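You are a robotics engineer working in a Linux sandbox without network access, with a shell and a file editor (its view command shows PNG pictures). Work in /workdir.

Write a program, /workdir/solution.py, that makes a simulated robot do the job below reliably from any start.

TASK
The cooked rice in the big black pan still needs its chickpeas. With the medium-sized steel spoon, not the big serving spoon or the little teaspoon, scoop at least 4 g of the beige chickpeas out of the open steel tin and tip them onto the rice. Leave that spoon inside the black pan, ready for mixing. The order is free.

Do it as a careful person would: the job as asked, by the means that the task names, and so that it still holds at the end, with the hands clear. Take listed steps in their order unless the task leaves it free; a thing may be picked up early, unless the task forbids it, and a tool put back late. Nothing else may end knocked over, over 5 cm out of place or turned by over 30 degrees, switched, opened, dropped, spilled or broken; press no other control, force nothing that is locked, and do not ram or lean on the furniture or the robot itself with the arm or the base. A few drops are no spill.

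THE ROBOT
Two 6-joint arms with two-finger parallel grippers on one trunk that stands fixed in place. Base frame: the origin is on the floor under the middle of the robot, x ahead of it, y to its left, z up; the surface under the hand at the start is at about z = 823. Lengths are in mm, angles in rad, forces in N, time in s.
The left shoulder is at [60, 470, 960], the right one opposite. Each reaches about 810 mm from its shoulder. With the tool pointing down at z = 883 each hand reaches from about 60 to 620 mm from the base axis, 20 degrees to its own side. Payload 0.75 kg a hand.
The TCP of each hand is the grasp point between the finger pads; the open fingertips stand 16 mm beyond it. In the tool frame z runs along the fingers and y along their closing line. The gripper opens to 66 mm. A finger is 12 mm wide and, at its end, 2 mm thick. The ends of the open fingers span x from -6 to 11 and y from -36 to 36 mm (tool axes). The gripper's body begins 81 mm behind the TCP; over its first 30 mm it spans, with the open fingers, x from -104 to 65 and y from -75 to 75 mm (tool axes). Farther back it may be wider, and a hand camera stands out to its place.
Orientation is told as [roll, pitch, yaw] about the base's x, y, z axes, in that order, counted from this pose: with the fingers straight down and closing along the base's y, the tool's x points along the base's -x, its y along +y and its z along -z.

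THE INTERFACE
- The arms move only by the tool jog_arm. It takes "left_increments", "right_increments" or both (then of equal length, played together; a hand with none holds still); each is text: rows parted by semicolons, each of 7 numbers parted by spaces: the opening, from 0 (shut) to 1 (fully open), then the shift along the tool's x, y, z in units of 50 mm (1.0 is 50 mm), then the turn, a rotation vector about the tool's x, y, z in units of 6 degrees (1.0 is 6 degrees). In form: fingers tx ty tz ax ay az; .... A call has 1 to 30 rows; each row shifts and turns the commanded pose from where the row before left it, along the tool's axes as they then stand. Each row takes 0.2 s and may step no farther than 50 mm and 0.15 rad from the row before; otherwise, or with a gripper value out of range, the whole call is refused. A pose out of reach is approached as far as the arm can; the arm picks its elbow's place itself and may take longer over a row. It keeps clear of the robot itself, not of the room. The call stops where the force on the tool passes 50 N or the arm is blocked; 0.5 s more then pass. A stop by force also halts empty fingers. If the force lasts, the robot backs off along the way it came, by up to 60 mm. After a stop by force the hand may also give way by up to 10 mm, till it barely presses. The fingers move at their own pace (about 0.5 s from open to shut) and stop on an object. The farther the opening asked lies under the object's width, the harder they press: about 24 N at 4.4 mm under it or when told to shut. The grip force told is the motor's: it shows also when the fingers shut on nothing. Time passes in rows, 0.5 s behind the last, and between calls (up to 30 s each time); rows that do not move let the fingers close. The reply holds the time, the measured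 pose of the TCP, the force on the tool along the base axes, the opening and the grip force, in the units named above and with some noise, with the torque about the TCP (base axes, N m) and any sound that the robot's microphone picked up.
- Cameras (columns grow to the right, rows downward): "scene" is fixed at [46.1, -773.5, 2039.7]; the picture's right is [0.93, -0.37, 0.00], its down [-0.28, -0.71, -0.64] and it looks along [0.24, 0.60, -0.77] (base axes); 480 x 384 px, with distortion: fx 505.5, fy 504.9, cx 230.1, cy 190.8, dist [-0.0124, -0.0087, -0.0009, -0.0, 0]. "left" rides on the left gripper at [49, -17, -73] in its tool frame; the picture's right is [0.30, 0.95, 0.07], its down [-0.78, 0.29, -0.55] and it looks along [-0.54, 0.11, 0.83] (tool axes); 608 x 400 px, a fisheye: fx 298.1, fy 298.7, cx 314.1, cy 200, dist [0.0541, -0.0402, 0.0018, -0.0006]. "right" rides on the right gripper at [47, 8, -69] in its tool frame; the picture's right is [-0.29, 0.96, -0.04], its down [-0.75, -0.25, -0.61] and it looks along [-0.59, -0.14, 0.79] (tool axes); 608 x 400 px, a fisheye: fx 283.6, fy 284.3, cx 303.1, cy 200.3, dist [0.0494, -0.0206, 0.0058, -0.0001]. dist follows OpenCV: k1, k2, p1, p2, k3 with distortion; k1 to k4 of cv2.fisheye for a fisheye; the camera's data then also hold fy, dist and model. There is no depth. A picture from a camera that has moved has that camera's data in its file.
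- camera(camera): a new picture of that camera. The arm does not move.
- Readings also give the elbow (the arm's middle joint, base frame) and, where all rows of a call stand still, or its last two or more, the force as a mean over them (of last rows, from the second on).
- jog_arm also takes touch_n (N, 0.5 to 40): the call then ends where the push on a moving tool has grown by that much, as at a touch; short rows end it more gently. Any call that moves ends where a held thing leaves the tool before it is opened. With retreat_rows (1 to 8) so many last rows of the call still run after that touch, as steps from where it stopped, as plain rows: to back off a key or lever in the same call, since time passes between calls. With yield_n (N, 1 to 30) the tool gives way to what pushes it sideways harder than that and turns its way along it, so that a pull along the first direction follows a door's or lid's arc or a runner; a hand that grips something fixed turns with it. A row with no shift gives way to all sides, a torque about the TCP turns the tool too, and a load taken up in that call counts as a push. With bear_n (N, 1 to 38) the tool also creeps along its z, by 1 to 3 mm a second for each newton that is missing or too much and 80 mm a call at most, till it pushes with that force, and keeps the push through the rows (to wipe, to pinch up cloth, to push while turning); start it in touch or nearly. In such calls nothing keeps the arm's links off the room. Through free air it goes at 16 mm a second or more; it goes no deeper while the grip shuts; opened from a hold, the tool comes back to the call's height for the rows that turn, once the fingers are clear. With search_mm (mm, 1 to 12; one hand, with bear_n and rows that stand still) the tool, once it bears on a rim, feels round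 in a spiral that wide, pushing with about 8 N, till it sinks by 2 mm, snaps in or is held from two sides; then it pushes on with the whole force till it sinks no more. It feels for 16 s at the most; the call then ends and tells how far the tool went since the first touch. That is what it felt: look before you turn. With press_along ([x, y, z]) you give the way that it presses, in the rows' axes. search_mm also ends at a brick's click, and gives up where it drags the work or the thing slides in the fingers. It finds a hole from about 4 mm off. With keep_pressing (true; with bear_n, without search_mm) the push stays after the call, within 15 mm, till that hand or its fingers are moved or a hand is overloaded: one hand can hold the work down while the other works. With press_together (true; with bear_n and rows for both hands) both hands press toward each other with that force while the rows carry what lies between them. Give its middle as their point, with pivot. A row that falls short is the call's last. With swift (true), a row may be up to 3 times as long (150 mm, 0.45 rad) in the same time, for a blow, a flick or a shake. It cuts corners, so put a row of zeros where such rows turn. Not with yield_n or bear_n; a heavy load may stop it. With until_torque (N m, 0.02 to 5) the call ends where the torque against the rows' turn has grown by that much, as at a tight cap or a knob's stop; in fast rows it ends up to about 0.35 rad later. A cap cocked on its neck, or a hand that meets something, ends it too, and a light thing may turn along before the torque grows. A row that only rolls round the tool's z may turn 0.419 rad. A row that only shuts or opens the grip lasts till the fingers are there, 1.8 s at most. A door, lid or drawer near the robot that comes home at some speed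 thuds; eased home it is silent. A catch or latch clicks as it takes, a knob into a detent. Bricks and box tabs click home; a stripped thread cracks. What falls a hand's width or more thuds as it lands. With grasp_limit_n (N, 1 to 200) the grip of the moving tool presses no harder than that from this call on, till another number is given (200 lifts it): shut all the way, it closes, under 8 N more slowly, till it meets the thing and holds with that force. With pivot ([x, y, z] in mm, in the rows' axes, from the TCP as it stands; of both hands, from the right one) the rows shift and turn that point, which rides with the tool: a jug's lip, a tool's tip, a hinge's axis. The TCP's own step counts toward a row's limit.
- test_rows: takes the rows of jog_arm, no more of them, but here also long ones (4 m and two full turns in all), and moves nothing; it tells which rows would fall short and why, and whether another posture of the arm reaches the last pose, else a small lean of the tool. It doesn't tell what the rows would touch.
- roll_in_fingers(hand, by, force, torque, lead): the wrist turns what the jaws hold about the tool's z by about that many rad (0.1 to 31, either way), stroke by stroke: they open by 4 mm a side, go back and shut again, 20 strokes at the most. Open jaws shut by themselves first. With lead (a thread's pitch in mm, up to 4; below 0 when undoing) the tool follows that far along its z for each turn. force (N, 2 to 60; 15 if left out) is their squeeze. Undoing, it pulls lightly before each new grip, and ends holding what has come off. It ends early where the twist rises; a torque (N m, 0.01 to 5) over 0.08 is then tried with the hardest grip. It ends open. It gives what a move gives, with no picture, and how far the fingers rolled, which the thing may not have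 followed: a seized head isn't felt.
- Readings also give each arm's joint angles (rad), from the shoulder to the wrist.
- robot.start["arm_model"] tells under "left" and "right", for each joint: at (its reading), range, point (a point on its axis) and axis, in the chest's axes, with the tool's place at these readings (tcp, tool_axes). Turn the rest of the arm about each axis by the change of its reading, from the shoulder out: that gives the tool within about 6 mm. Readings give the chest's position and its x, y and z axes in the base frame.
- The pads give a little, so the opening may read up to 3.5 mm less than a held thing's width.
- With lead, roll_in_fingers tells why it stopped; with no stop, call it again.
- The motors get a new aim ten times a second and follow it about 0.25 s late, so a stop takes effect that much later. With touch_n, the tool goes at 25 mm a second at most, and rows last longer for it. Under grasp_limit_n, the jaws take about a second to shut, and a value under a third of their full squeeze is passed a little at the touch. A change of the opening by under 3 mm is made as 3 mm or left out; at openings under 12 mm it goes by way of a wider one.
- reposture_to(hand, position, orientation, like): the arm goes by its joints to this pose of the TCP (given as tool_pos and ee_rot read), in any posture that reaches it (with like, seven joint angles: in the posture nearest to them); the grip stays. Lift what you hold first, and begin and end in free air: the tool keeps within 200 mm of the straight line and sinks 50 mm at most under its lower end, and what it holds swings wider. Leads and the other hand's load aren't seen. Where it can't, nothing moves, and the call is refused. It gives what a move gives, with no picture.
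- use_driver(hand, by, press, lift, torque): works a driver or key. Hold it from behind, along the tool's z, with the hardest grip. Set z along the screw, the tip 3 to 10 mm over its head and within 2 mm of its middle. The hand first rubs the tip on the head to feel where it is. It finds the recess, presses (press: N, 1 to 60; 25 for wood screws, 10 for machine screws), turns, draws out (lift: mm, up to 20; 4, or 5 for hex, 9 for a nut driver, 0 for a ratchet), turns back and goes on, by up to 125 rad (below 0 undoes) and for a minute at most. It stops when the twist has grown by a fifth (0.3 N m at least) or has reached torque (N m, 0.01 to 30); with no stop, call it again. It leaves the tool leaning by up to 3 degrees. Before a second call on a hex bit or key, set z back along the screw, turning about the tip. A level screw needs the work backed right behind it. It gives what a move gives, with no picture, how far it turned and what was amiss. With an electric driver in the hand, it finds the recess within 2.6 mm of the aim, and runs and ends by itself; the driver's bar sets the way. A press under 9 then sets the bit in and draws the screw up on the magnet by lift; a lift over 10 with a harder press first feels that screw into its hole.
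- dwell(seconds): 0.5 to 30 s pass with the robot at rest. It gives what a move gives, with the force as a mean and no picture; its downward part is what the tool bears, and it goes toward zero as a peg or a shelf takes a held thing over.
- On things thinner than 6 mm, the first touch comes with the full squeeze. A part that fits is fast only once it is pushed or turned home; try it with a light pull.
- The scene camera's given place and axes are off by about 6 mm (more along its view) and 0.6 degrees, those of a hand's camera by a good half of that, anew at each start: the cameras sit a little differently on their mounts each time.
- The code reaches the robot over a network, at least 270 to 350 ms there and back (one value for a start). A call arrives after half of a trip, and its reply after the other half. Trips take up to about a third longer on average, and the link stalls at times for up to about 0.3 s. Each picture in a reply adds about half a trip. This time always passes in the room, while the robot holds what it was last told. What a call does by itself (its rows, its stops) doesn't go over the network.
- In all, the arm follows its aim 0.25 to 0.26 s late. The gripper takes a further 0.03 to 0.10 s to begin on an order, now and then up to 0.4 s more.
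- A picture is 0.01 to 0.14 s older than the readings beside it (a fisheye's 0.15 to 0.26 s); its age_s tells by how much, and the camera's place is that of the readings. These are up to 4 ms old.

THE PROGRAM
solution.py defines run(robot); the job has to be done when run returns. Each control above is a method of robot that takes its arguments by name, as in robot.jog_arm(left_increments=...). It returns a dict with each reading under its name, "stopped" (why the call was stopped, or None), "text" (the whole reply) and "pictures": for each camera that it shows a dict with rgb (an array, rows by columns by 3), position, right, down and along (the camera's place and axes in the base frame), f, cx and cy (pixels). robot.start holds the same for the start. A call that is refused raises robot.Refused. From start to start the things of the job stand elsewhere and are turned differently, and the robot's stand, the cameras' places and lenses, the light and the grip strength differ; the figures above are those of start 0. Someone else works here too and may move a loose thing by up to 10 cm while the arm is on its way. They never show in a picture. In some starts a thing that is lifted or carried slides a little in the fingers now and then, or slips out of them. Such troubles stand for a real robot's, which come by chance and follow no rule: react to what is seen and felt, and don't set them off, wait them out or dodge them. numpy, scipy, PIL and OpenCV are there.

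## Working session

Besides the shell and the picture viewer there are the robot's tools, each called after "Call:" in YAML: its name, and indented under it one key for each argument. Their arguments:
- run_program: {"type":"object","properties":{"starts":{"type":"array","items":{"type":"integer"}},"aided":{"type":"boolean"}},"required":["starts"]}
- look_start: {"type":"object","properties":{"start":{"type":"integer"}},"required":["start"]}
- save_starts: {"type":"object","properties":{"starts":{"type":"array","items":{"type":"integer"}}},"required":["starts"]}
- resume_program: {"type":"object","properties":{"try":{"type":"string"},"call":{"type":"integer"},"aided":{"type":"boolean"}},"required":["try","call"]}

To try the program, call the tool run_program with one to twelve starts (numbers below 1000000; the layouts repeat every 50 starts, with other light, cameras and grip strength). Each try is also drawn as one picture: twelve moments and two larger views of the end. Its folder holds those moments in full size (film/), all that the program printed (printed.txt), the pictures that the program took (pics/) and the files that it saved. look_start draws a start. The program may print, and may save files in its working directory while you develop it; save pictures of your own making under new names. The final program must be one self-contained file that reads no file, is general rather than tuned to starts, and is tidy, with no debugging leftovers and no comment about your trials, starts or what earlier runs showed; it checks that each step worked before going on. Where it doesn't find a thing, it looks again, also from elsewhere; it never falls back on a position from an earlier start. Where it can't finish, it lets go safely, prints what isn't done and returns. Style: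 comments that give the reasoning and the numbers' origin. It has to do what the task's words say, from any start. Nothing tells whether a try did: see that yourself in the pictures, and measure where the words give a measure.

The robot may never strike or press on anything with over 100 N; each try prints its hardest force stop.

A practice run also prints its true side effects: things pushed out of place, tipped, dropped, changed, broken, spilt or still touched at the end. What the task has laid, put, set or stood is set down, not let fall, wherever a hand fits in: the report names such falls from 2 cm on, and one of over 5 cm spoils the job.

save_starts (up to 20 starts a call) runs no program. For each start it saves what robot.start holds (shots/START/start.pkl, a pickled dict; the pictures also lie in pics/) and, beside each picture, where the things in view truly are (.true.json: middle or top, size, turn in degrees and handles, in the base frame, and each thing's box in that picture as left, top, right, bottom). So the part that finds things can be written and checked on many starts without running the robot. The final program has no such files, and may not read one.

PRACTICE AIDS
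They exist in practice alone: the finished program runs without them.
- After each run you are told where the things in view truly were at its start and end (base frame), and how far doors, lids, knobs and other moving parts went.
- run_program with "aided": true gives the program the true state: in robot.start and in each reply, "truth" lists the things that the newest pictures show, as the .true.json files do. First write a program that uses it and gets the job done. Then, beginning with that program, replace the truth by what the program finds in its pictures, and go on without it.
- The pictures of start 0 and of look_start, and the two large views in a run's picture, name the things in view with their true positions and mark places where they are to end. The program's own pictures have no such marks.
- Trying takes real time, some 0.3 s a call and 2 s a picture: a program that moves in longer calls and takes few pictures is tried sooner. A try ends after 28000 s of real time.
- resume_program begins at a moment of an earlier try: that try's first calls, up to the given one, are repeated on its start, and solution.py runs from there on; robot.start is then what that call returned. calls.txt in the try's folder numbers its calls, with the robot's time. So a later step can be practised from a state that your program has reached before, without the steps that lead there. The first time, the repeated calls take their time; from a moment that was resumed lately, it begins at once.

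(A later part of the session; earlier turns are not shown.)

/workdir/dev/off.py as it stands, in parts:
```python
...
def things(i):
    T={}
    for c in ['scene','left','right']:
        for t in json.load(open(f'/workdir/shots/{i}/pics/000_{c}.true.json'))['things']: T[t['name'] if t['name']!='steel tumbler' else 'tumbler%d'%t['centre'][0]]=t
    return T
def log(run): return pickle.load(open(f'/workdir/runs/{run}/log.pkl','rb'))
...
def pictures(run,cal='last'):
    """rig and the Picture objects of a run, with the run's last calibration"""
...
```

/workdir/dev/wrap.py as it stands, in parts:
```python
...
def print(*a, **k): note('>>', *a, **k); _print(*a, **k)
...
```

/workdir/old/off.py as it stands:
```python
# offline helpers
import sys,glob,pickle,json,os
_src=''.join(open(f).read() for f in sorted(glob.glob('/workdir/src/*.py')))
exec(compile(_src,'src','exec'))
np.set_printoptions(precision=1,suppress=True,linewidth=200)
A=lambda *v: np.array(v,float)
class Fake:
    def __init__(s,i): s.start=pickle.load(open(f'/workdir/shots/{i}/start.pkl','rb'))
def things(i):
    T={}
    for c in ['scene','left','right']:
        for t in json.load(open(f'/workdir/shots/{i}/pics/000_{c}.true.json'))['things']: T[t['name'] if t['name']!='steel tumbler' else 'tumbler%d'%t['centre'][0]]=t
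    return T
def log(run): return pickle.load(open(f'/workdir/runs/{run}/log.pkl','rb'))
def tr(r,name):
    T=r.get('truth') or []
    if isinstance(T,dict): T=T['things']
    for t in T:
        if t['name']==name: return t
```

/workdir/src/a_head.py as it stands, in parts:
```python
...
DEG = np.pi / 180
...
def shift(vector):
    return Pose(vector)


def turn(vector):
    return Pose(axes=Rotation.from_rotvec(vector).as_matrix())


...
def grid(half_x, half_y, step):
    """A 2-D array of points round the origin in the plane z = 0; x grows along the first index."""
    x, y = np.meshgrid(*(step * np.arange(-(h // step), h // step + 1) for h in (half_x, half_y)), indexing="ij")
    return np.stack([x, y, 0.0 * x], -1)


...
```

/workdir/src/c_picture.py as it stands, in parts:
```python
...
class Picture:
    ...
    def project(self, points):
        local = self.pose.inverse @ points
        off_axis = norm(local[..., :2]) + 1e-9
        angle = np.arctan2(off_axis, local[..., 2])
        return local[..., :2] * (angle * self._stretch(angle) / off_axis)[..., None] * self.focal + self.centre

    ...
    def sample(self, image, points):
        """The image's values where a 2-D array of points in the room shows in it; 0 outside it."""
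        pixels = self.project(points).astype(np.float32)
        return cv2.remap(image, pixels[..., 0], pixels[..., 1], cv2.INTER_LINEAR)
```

Call:
run_program:
  starts: [0,1,4,5,7,11,13,18,21,23,25,30]
  aided: true

```text
start 0: the program ran to its end; ended at 97 s after 44 calls; force stops 0; side effects: none; picture: runs/015_start0/film.png
truly, at the start (base frame, mm): spoon middle [408.0, -154.0, 832.0], turned 168.0 degrees; chickpea tin middle [490.0, -2.0, 873.0], turned -65.0 degrees; black cooking pan middle [470.0, 329.0, 880.0], turned -54.0 degrees; tea pan middle [438.0, -619.0, 872.0], turned -65.0 degrees; steel tumbler middle [573.0, 77.0, 869.0], turned -73.0 degrees
truly, at the end (base frame, mm): spoon middle [408.0, -154.0, 832.0], turned 168.0 degrees; chickpea tin middle [490.0, -2.0, 873.0], turned -65.0 degrees; black cooking pan middle [470.0, 329.0, 880.0], turned -54.0 degrees; sponge middle [318.0, 797.0, 839.0]; tea pan middle [438.0, -619.0, 872.0], turned -65.0 degrees
truly, parts that move: large burner knob turns from 0 (shut) to 180 (open) degrees: 0 at the start, 0 to 0 on the way, 0 at the end
spread 0.29722185472176066 [array([-0.3,  0.1, -0.1, -0.6, -1.2,  2.5]), array([-0.4,  0. ,  0.4, -0.8,  0.8,  2.9])]

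start 1: the program ran to its end; ended at 100 s after 44 calls; force stops 0; side effects: none; picture: runs/015_start1/film.png
truly, at the start (base frame, mm): spoon middle [291.0, -346.0, 829.0], turned 103.0 degrees; chickpea tin middle [404.0, -180.0, 871.0], turned 93.0 degrees; black cooking pan middle [442.0, 124.0, 877.0], turned -37.0 degrees; steel tumbler middle [523.0, -165.0, 867.0], turned -97.0 degrees; steel tumbler middle [516.0, -286.0, 867.0], turned -58.0 degrees
truly, at the end (base frame, mm): spoon middle [291.0, -346.0, 829.0], turned 103.0 degrees; chickpea tin middle [404.0, -180.0, 871.0], turned 93.0 degrees; black cooking pan middle [442.0, 124.0, 877.0], turned -37.0 degrees; sponge middle [300.0, 588.0, 837.0]; steel tumbler middle [516.0, -286.0, 867.0], turned -58.0 degrees; dish brush middle [286.0, 783.0, 840.0], turned -85.0 degrees; chickpea tin lid middle [492.0, 388.0, 828.0], turned -140.0 degrees; steel tumbler middle [523.0, -165.0, 867.0], turned -97.0 degrees
truly, parts that move: rice cooker heat dial turns from 210 (shut) to 0 (open) degrees: 210 at the start, 210 to 210 on the way, 210 at the end; blender speed dial turns from 0 (shut) to 120 (open) degrees: 0 at the start, 0 to 0 on the way, 0 at the end
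spread 0.2978105049797636 [array([-0.7, -0.3,  0.1,  3.3,  4. ,  3.4]), array([-0.6, -0.5,  0.1,  3.3,  0.7,  2.4])]

start 4: the program ran to its end; ended at 98 s after 44 calls; force stops 0; side effects: none; picture: runs/015_start4/film.png
truly, at the start (base frame, mm): spoon middle [328.0, -164.0, 821.0], turned 165.0 degrees; chickpea tin middle [348.0, 62.0, 862.0], turned 93.0 degrees; black cooking pan middle [421.0, 354.0, 869.0], turned -1.0 degrees; tea pan middle [333.0, -653.0, 862.0], turned -93.0 degrees; steel rice spoon middle [491.0, -369.0, 824.0], turned -80.0 degrees; large burner knob middle [616.0, -494.0, 858.0], turned to 0.0 degrees (shut 0.0, open 180.0)
truly, at the end (base frame, mm): spoon middle [328.0, -164.0, 821.0], turned 165.0 degrees; chickpea tin middle [348.0, 62.0, 862.0], turned 93.0 degrees; black cooking pan middle [421.0, 354.0, 869.0], turned -1.0 degrees; steel rice spoon middle [491.0, -369.0, 824.0], turned -80.0 degrees
truly, parts that move: large burner knob turns from 0 (shut) to 180 (open) degrees: 0 at the start, 0 to 0 on the way, 0 at the end
spread 0.29742698205597345 [array([-1.4,  0.5, -0.7,  2.4, -1. ,  1.5]), array([-0.4,  0.1,  0. , -0.5,  1. , -2.5])]

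start 5: the program ran to its end; ended at 104 s after 44 calls; force stops 0; side effects: none; picture: runs/015_start5/film.png
truly, at the start (base frame, mm): spoon middle [515.0, -178.0, 819.0], turned -148.0 degrees; chickpea tin middle [506.0, -10.0, 861.0], turned 44.0 degrees; black cooking pan middle [585.0, 238.0, 867.0], turned -169.0 degrees
truly, at the end (base frame, mm): spoon middle [515.0, -178.0, 819.0], turned -148.0 degrees; chickpea tin middle [506.0, -10.0, 861.0], turned 44.0 degrees; black cooking pan middle [585.0, 238.0, 867.0], turned -169.0 degrees
spread 0.2975036893041793 [array([-0.9, -0. , -0.1,  1.7, -2. , -1. ]), array([-0.4, -0.2,  0.2,  0.1, -1. , -1.2])]

start 7: the program ran to its end; ended at 102 s after 44 calls; force stops 0; side effects: none; picture: runs/015_start7/film.png
truly, at the start (base frame, mm): spoon middle [288.0, -262.0, 827.0], turned -74.0 degrees; chickpea tin middle [365.0, -106.0, 869.0], turned 11.0 degrees; black cooking pan middle [442.0, 190.0, 875.0], turned -78.0 degrees; steel tumbler middle [467.0, -134.0, 865.0], turned -98.0 degrees; steel tumbler middle [600.0, -220.0, 865.0], turned -47.0 degrees
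truly, at the end (base frame, mm): spoon middle [288.0, -262.0, 827.0], turned -74.0 degrees; chickpea tin middle [365.0, -106.0, 869.0], turned 11.0 degrees; black cooking pan middle [442.0, 190.0, 875.0], turned -78.0 degrees; sponge middle [319.0, 656.0, 835.0]; steel tumbler middle [467.0, -134.0, 865.0], turned -98.0 degrees; chickpea tin lid middle [564.0, 447.0, 826.0], turned -41.0 degrees; steel tumbler middle [600.0, -220.0, 865.0], turned -47.0 degrees
truly, parts that move: rice cooker heat dial turns from 210 (shut) to 0 (open) degrees: 210 at the start, 210 to 210 on the way, 210 at the end; top left drawer unit drawer slides from 0 (shut) to 475 (open) mm: 0 at the start, 0 to 0 on the way, 0 at the end; large burner knob turns from 0 (shut) to 180 (open) degrees: 0 at the start, 0 to 0 on the way, 0 at the end
spread 0.29758577362881683 [array([-0.6, -0.2,  0.5,  0.9, -1.4,  0.4]), array([ 0.7,  0.4, -0.1, -2.5,  0.6,  1.1])]

start 11: the program ran to its end; ended at 98 s after 44 calls; force stops 0; side effects: none; picture: runs/015_start11/film.png
truly, at the start (base frame, mm): spoon middle [431.0, -250.0, 821.0], turned -31.0 degrees; chickpea tin middle [505.0, -128.0, 863.0], turned -96.0 degrees; black cooking pan middle [423.0, 134.0, 869.0], turned 111.0 degrees; steel tumbler middle [623.0, -88.0, 859.0], turned -136.0 degrees
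truly, at the end (base frame, mm): spoon middle [431.0, -250.0, 821.0], turned -31.0 degrees; chickpea tin middle [505.0, -128.0, 863.0], turned -96.0 degrees; black cooking pan middle [423.0, 134.0, 869.0], turned 111.0 degrees; sponge middle [337.0, 608.0, 829.0]; dish brush middle [310.0, 801.0, 832.0], turned -81.0 degrees
truly, parts that move: rice cooker heat dial turns from 210 (shut) to 0 (open) degrees: 210 at the start, 210 to 210 on the way, 210 at the end; top left drawer unit drawer slides from 0 (shut) to 475 (open) mm: 0 at the start, 0 to 0 on the way, 0 at the end
spread 0.2970750724185493 [array([-0.2, -0.3,  0.1,  0. , -2. ,  0.7]), array([ 0.9,  0.3, -0.4, -3.1, -0.9,  1.7])]

start 13: the program ran to its end; ended at 99 s after 44 calls; force stops 0; side effects: none; picture: runs/015_start13/film.png
truly, at the start (base frame, mm): spoon middle [389.0, -185.0, 823.0], turned -90.0 degrees; chickpea tin middle [262.0, -85.0, 864.0], turned -140.0 degrees; black cooking pan middle [471.0, 210.0, 871.0], turned -22.0 degrees; steel tumbler middle [478.0, -141.0, 860.0], turned -71.0 degrees; steel tumbler middle [586.0, -188.0, 860.0], turned -135.0 degrees
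truly, at the end (base frame, mm): spoon middle [389.0, -185.0, 823.0], turned -90.0 degrees; chickpea tin middle [262.0, -85.0, 864.0], turned -140.0 degrees; black cooking pan middle [471.0, 210.0, 871.0], turned -22.0 degrees; sponge middle [326.0, 671.0, 830.0]; steel tumbler middle [478.0, -141.0, 860.0], turned -71.0 degrees; chickpea tin lid middle [558.0, 521.0, 822.0], turned -102.0 degrees
truly, parts that move: rice cooker heat dial turns from 210 (shut) to 0 (open) degrees: 210 at the start, 210 to 210 on the way, 210 at the end; large burner knob turns from 0 (shut) to 180 (open) degrees: 0 at the start, 0 to 0 on the way, 0 at the end
spread 0.29750030905550157 [array([ 0.4, -0.2, -0.4, -1.5,  1.5,  1.3]), array([ 0.1, -0.3, -0.1, -0.6,  1.8, -2.2])]

start 18: the program ran to its end; ended at 97 s after 44 calls; force stops 0; side effects: none; picture: runs/015_start18/film.png
truly, at the start (base frame, mm): spoon middle [530.0, -241.0, 829.0], turned 9.0 degrees; chickpea tin middle [464.0, -52.0, 870.0], turned -119.0 degrees; black cooking pan middle [581.0, 274.0, 877.0], turned -79.0 degrees; tea pan middle [572.0, -733.0, 869.0], turned -86.0 degrees
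truly, at the end (base frame, mm): spoon middle [530.0, -241.0, 829.0], turned 9.0 degrees; chickpea tin middle [464.0, -52.0, 870.0], turned -119.0 degrees; black cooking pan middle [581.0, 274.0, 877.0], turned -79.0 degrees; sponge middle [467.0, 713.0, 836.0]
spread 0.2973101259677678 [array([-0.6,  0.1,  0.1,  1.9, -0.8,  0.4]), array([ 0.3,  0.1,  0.1, -0.7, -1.1, -0.6])]

start 21: the program ran to its end; ended at 97 s after 44 calls; force stops 0; side effects: none; picture: runs/015_start21/film.png
truly, at the start (base frame, mm): spoon middle [303.0, -296.0, 837.0], turned -11.0 degrees; chickpea tin middle [393.0, -191.0, 879.0], turned -97.0 degrees; black cooking pan middle [487.0, 95.0, 885.0], turned 88.0 degrees; steel tumbler middle [604.0, -178.0, 875.0], turned -66.0 degrees; steel tumbler middle [620.0, -301.0, 875.0], turned -130.0 degrees
truly, at the end (base frame, mm): spoon middle [303.0, -296.0, 837.0], turned -11.0 degrees; chickpea tin middle [393.0, -191.0, 879.0], turned -97.0 degrees; black cooking pan middle [487.0, 95.0, 885.0], turned 88.0 degrees; sponge middle [410.0, 579.0, 845.0]; dish brush middle [414.0, 775.0, 848.0], turned -90.0 degrees
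truly, parts that move: top left drawer unit drawer slides from 0 (shut) to 475 (open) mm: 0 at the start, 0 to 0 on the way, 0 at the end; rice cooker heat dial turns from 210 (shut) to 0 (open) degrees: 210 at the start, 210 to 210 on the way, 210 at the end
spread 0.29727999995356813 [array([ 0.6,  0. ,  0.1, -1.1,  1. ,  3.8]), array([ 0.7, -0.2,  0.5, -1.1, -1.1,  3.9])]

start 23: the program ran to its end; ended at 103 s after 44 calls; force stops 0; side effects: none; picture: runs/015_start23/film.png
truly, at the start (base frame, mm): spoon middle [453.0, -209.0, 832.0], turned -143.0 degrees; chickpea tin middle [456.0, -71.0, 873.0], turned 101.0 degrees; black cooking pan middle [609.0, 252.0, 880.0], turned -90.0 degrees
truly, at the end (base frame, mm): spoon middle [453.0, -209.0, 832.0], turned -143.0 degrees; chickpea tin middle [456.0, -71.0, 873.0], turned 101.0 degrees; black cooking pan middle [609.0, 252.0, 880.0], turned -90.0 degrees
spread 0.2972284325604813 [array([ 2.3, -0.2,  0. , -5.7,  0.1, -1.7]), array([-1.3, -0.3,  0.2,  3.7, -1.4, -2.7])]

start 25: the program ran to its end; ended at 103 s after 44 calls; force stops 0; side effects: none; picture: runs/015_start25/film.png
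truly, at the start (base frame, mm): spoon middle [392.0, -296.0, 835.0], turned -3.0 degrees; chickpea tin middle [431.0, -86.0, 876.0], turned -176.0 degrees; black cooking pan middle [460.0, 177.0, 883.0], turned 175.0 degrees; steel tumbler middle [543.0, -60.0, 872.0], turned -144.0 degrees; steel tumbler middle [627.0, -191.0, 872.0], turned -76.0 degrees
truly, at the end (base frame, mm): spoon middle [392.0, -296.0, 835.0], turned -3.0 degrees; chickpea tin middle [431.0, -86.0, 876.0], turned -176.0 degrees; black cooking pan middle [460.0, 177.0, 883.0], turned 175.0 degrees; sponge middle [296.0, 653.0, 843.0]; dish brush middle [272.0, 846.0, 846.0], turned -82.0 degrees
truly, parts that move: rice cooker heat dial turns from 210 (shut) to 0 (open) degrees: 210 at the start, 210 to 210 on the way, 210 at the end; top left drawer unit drawer slides from 0 (shut) to 475 (open) mm: 0 at the start, 0 to 0 on the way, 0 at the end; large burner knob turns from 0 (shut) to 180 (open) degrees: 0 at the start, 0 to 0 on the way, 0 at the end
spread 0.29728621539265637 [array([ 0.1, -0. , -0.1, -2. , -1.9,  0.2]), array([ 0.2,  0.2, -0.4, -1.9,  0.1,  1.3])]

start 30: the program ran to its end; ended at 102 s after 44 calls; force stops 0; side effects: none; picture: runs/015_start30/film.png
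truly, at the start (base frame, mm): spoon middle [296.0, -243.0, 824.0], turned -59.0 degrees; chickpea tin middle [425.0, -250.0, 865.0], turned 172.0 degrees; black cooking pan middle [459.0, 95.0, 872.0], turned 75.0 degrees; steel tumbler middle [550.0, -204.0, 861.0], turned -78.0 degrees; steel tumbler middle [565.0, -314.0, 861.0], turned -98.0 degrees
truly, at the end (base frame, mm): spoon middle [296.0, -243.0, 824.0], turned -59.0 degrees; chickpea tin middle [425.0, -250.0, 865.0], turned 172.0 degrees; black cooking pan middle [459.0, 95.0, 872.0], turned 75.0 degrees; sponge middle [366.0, 571.0, 832.0]; dish brush middle [362.0, 766.0, 835.0], turned -88.0 degrees; steel tumbler middle [550.0, -204.0, 861.0], turned -78.0 degrees; steel tumbler middle [565.0, -314.0, 861.0], turned -98.0 degrees
truly, parts that move: rice cooker heat dial turns from 210 (shut) to 0 (open) degrees: 210 at the start, 210 to 210 on the way, 210 at the end; top left drawer unit drawer slides from 0 (shut) to 475 (open) mm: 0 at the start, 0 to 0 on the way, 0 at the end
spread 0.2976278361056517 [array([ 0. , -0.3,  0.4, -0.4, -0.1,  0.8]), array([-0.1, -0.1,  0. ,  0.1,  0.9, -3.6])]
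```

```bash
cd /workdir && cat > /tmp/t2.py <<'EOF'
exec(open('/workdir/dev/off.py').read())
rows=[]
for s in sys.argv[1:]:
    rig,Ps=pictures(f'015_start{s}'); T=things(s); z0=T['chickpea tin']['foot_top_z'][0]
    g=grid(250,330,1.5)+[440,-200,z0+8]
    rows.append(np.hstack([P.sample(P.rgb,g)[::-1,::-1] for P in [Ps[6]]+Ps[17:20]]))
cv2.imwrite('/tmp/m.png',np.vstack(rows)[...,::-1])
EOF
python /tmp/t2.py 0 4 11 21
```

```text
[ WARN:0@0.876] global loadsave.cpp:1063 imwrite_ Unsupported depth image for selected encoder is fallbacked to CV_8U.
```

View /tmp/m.png

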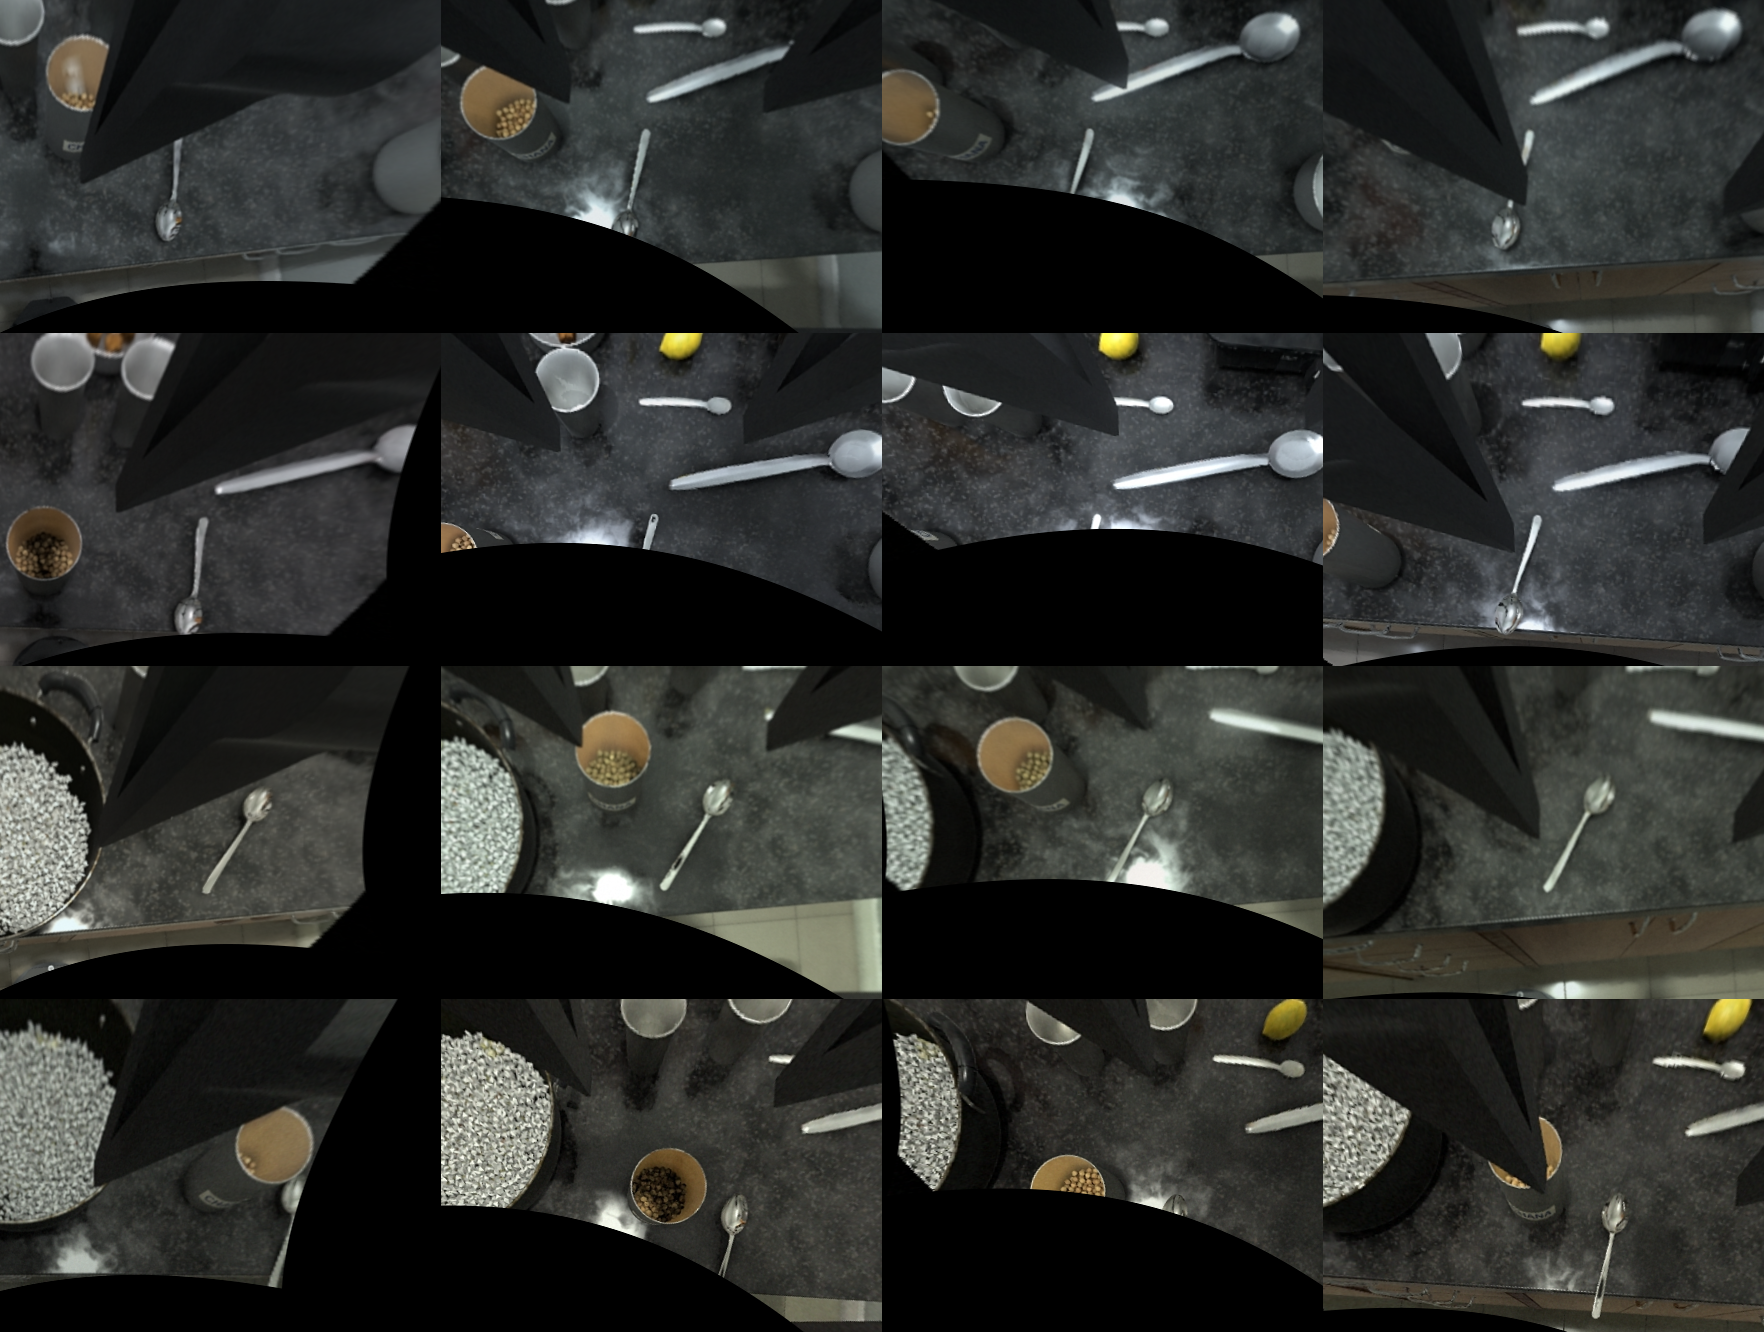

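```bash
cd /workdir && cat > /tmp/t3.py <<'EOF'
exec(open('/workdir/dev/off.py').read())
acc=[];ims=[]
for s in (0,1,4,5,7,11,13,18,23,25,30):
    rig,Ps=pictures(f'015_start{s}'); T=things(s); z0=T['chickpea tin']['foot_top_z'][0]
    S=shift([*T['spoon']['centre'][:2],z0])@turn(T['spoon']['yaw']*DEG*Z)
    g=grid(110,30,0.2); g[...,2]=np.interp(g[...,0],[-94,-80,-60,-40,-20,0,27,35,94],[2,2.5,3.5,6,9.5,13.5,18,17,12])
    for P in Ps[15:20]:
        o=P.sample(P.gray,S@g)
        if o.min()>20: acc.append(np.log(o)-np.median(np.log(o)))
    if s in (0,1,4):
      for P in (Ps[0],Ps[10]):
        im=(255*(P.rgb/255)**.6).astype(np.uint8).copy()
        for sg in (-1,1):
            w=P.opening/2
            c=np.array([[-6,w,16],[11,w,16],[11,w+3,16],[-30,w+6,-55],[30,w+6,-55],[30,w+25,-55],[-30,w+25,-55]])*[1,sg,1]
            for a,b in itertools.combinations(c,2):
                uv=P.project(P.tool@np.linspace(a,b,20)); cv2.polylines(im,[uv.astype(np.int32)],False,(255,0,0))
        ims.append(im)
m=np.median(acc,0).T; print(len(acc))
for x in list(range(-98,-86,2))+list(range(-80,30,10))+list(range(28,100,4)):
    c=m[:,int((x+110)/.2)]; k=np.flatnonzero(c>max(.15,c.max()/2)); print(x,round(c.max(),2),(k[[0,-1]]*.2-30) if len(k) else '',end=' | ')
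top=np.zeros((m.shape[0],608*3,3),np.uint8); top[:,:m.shape[1]]=np.clip(m*200+50,0,255)[...,None]
cv2.imwrite('/tmp/m.png',np.vstack([top,np.hstack(ims[::2]),np.hstack(ims[1::2])])[...,::-1])
EOF
python /tmp/t3.py
```

```text
8
-98 0.43 [-7.  7.] | -96 0.67 [-3.4  7.6] | -94 0.94 [-6.4  8. ] | -92 1.04 [-7.   7.8] | -90 1.08 [-6.8  6.8] | -88 1.09 [-7.   6.4] | -80 1.07 [-6.8  5.8] | -70 0.96 [-5.8  6.2] | -60 0.89 [-3.8  6.6] | -50 0.8 [-3.8  7.2] | -40 0.87 [-2.8  1.8] | -30 0.83 [-3.4  3. ] | -20 0.81 [-3.   2.8] | -10 0.9 [-2.6  2.8] | 0 0.85 [-2.2  2.2] | 10 0.9 [-2.4  2.4] | 20 0.92 [-3.4  2.6] | 28 0.82 [-5.2  3.4] | 32 0.45 [-6.2  1.6] | 36 0.4 [-8.   2.8] | 40 0.55 [-12.8   8. ] | 44 0.77 [-14.8   4.6] | 48 0.74 [-17.8   8.2] | 52 0.8 [-18.    9.4] | 56 0.86 [-18.6  11.4] | 60 0.92 [-18.8  11.4] | 64 0.96 [-18.   14.2] | 68 0.99 [-17.   15.2] | 72 1.03 [-16.8  12.2] | 76 0.96 [-13.   13.2] | 80 0.89 [-11.  10.] | 84 0.67 [-10.6   7. ] | 88 0.44 [-3.8  3.8] | 92 0.09  | 96 0.02  | 
```

View /tmp/m.png

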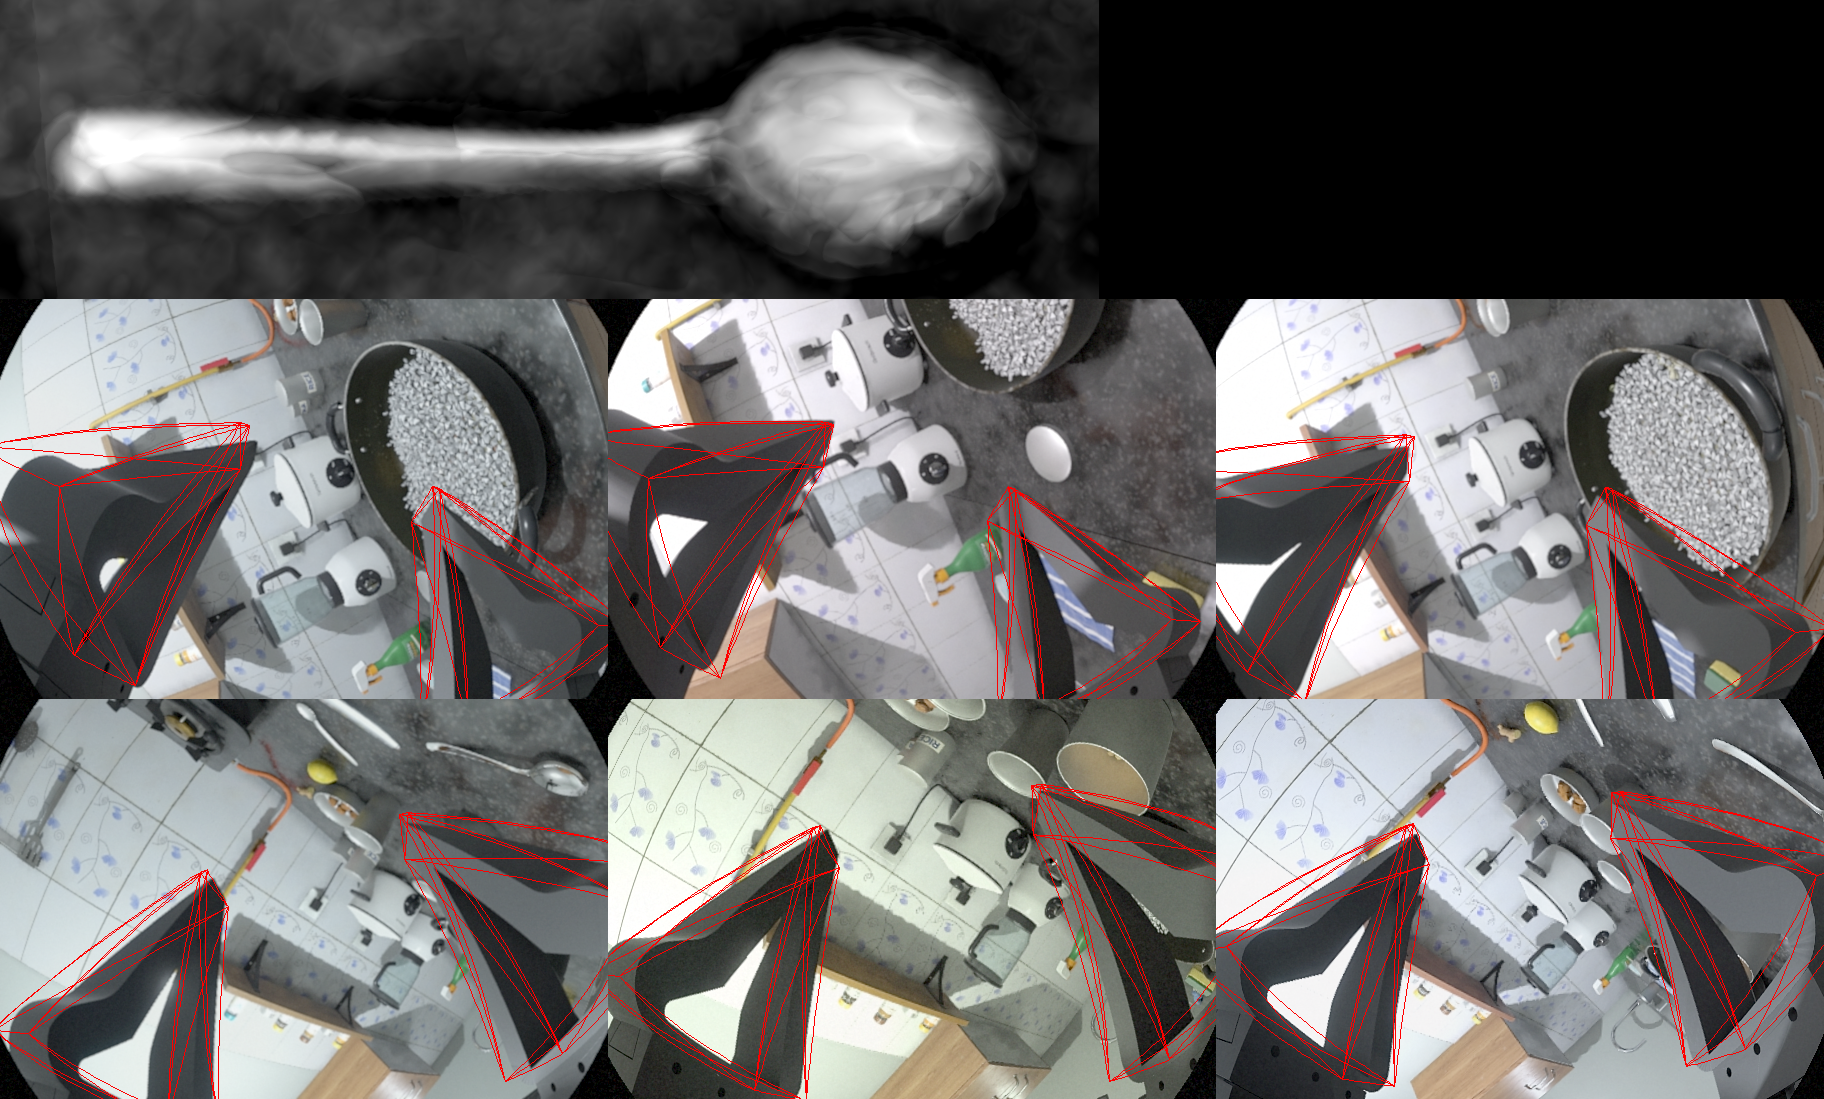

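```bash
cd /workdir && cat > /tmp/t4.py <<'EOF'
exec(open('/workdir/dev/off.py').read())
ims=[]
for s in (0,1,4,5,7,11,13,18,21,23,25,30):
    rig,Ps=pictures(f'015_start{s}')
    print(s,[(a.mount[:3],np.round(a.mount[3:]/DEG*10)) for a in (rig.left,rig.right)],Ps[0].on_tool.at,Ps[10].on_tool.at)
    for side in ('left','right'):
        Q=[P for P in Ps if P.arm.side==side]; P=Q[0]
        im=(255*(np.mean([p.rgb for p in Q],0)/255)**.6).astype(np.uint8).copy()
        for sg in (-1,1):
            w=P.opening/2
            c=np.array([[-6,w,16],[11,w,16],[11,w+3,16]])*[1,sg,1]
            uv=P.project(P.tool@c); m=uv.mean(0).astype(int)
            crop=cv2.resize(im[m[1]-38:m[1]+38,m[0]-28:m[0]+28],None,fx=3,fy=3)
            for p in uv: cv2.circle(crop,tuple(((p-m+[28.5,38.5])*3).astype(int)),3,(255,0,0),-1)
            cv2.putText(crop,f'{s}{side[0]}',(3,14),0,.5,(255,255,0)); ims.append(crop)
cv2.imwrite('/tmp/m.png',np.vstack([np.hstack(ims[i:i+12]) for i in range(0,48,12)])[...,::-1])
EOF
python /tmp/t4.py
```

```text
0 [(array([0., 0., 0.]), array([0., 0., 0.])), (array([2.7, 0.5, 3.1]), array([-1.,  2.,  1.]))] [ 49.4 -16.7 -73.1] [ 46.5   8.7 -68.9]
1 [(array([0., 0., 0.]), array([0., 0., 0.])), (array([ 0.4, -1.7,  2.5]), array([-2., -3.,  1.]))] [ 49.  -17.  -73.3] [ 46.5  10.2 -69. ]
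4 [(array([0., 0., 0.]), array([0., 0., 0.])), (array([-1.7, -3.7, -1.6]), array([-0., -5., -0.]))] [ 48.1  -7.4 -68.2] [ 49.9  10.4 -72.8]
5 [(array([0., 0., 0.]), array([0., 0., 0.])), (array([-3.3, -5.1,  3.9]), array([ 1., -2.,  0.]))] [ 55.3 -17.9 -70.6] [ 47.3  15.  -71.4]
7 [(array([0., 0., 0.]), array([0., 0., 0.])), (array([ 0.5, -0.5, -5.4]), array([-3., -1.,  0.]))] [ 50.  -13.9 -72.1] [ 50.8  12.5 -70. ]
11 [(array([0., 0., 0.]), array([0., 0., 0.])), (array([ 1.7,  3. , -2. ]), array([-4.,  0.,  0.]))] [ 47.5 -16.4 -69.2] [ 57.   14.2 -73.9]
13 [(array([0., 0., 0.]), array([0., 0., 0.])), (array([ 0.2, -1.4, -0.3]), array([-2., -3., -0.]))] [ 47.7 -17.6 -69.7] [ 49.9  10.7 -74.1]
18 [(array([0., 0., 0.]), array([0., 0., 0.])), (array([ 4. ,  0.4, -7.9]), array([-3., -1., -1.]))] [ 51.4 -15.  -67.9] [ 48.8  12.4 -69.6]
21 [(array([0., 0., 0.]), array([0., 0., 0.])), (array([-1.2,  4.5,  2.4]), array([-3., -3.,  0.]))] [ 52.8 -17.9 -66.9] [ 53.7  16.7 -71.4]
23 [(array([0., 0., 0.]), array([0., 0., 0.])), (array([-1.7,  0. ,  1. ]), array([-0., -0.,  0.]))] [ 51.4 -15.1 -70.4] [ 52.3   9.3 -69.7]
25 [(array([0., 0., 0.]), array([0., 0., 0.])), (array([-2.5,  2.6,  0.9]), array([-1., -1., -1.]))] [ 54.1 -19.9 -73.2] [ 51.3  10.1 -68.5]
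30 [(array([0., 0., 0.]), array([0., 0., 0.])), (array([-2. , -0.3, -0.5]), array([-3.,  1., -1.]))] [ 51.4  -8.5 -69.4] [ 54.5  16.7 -71.5]
```

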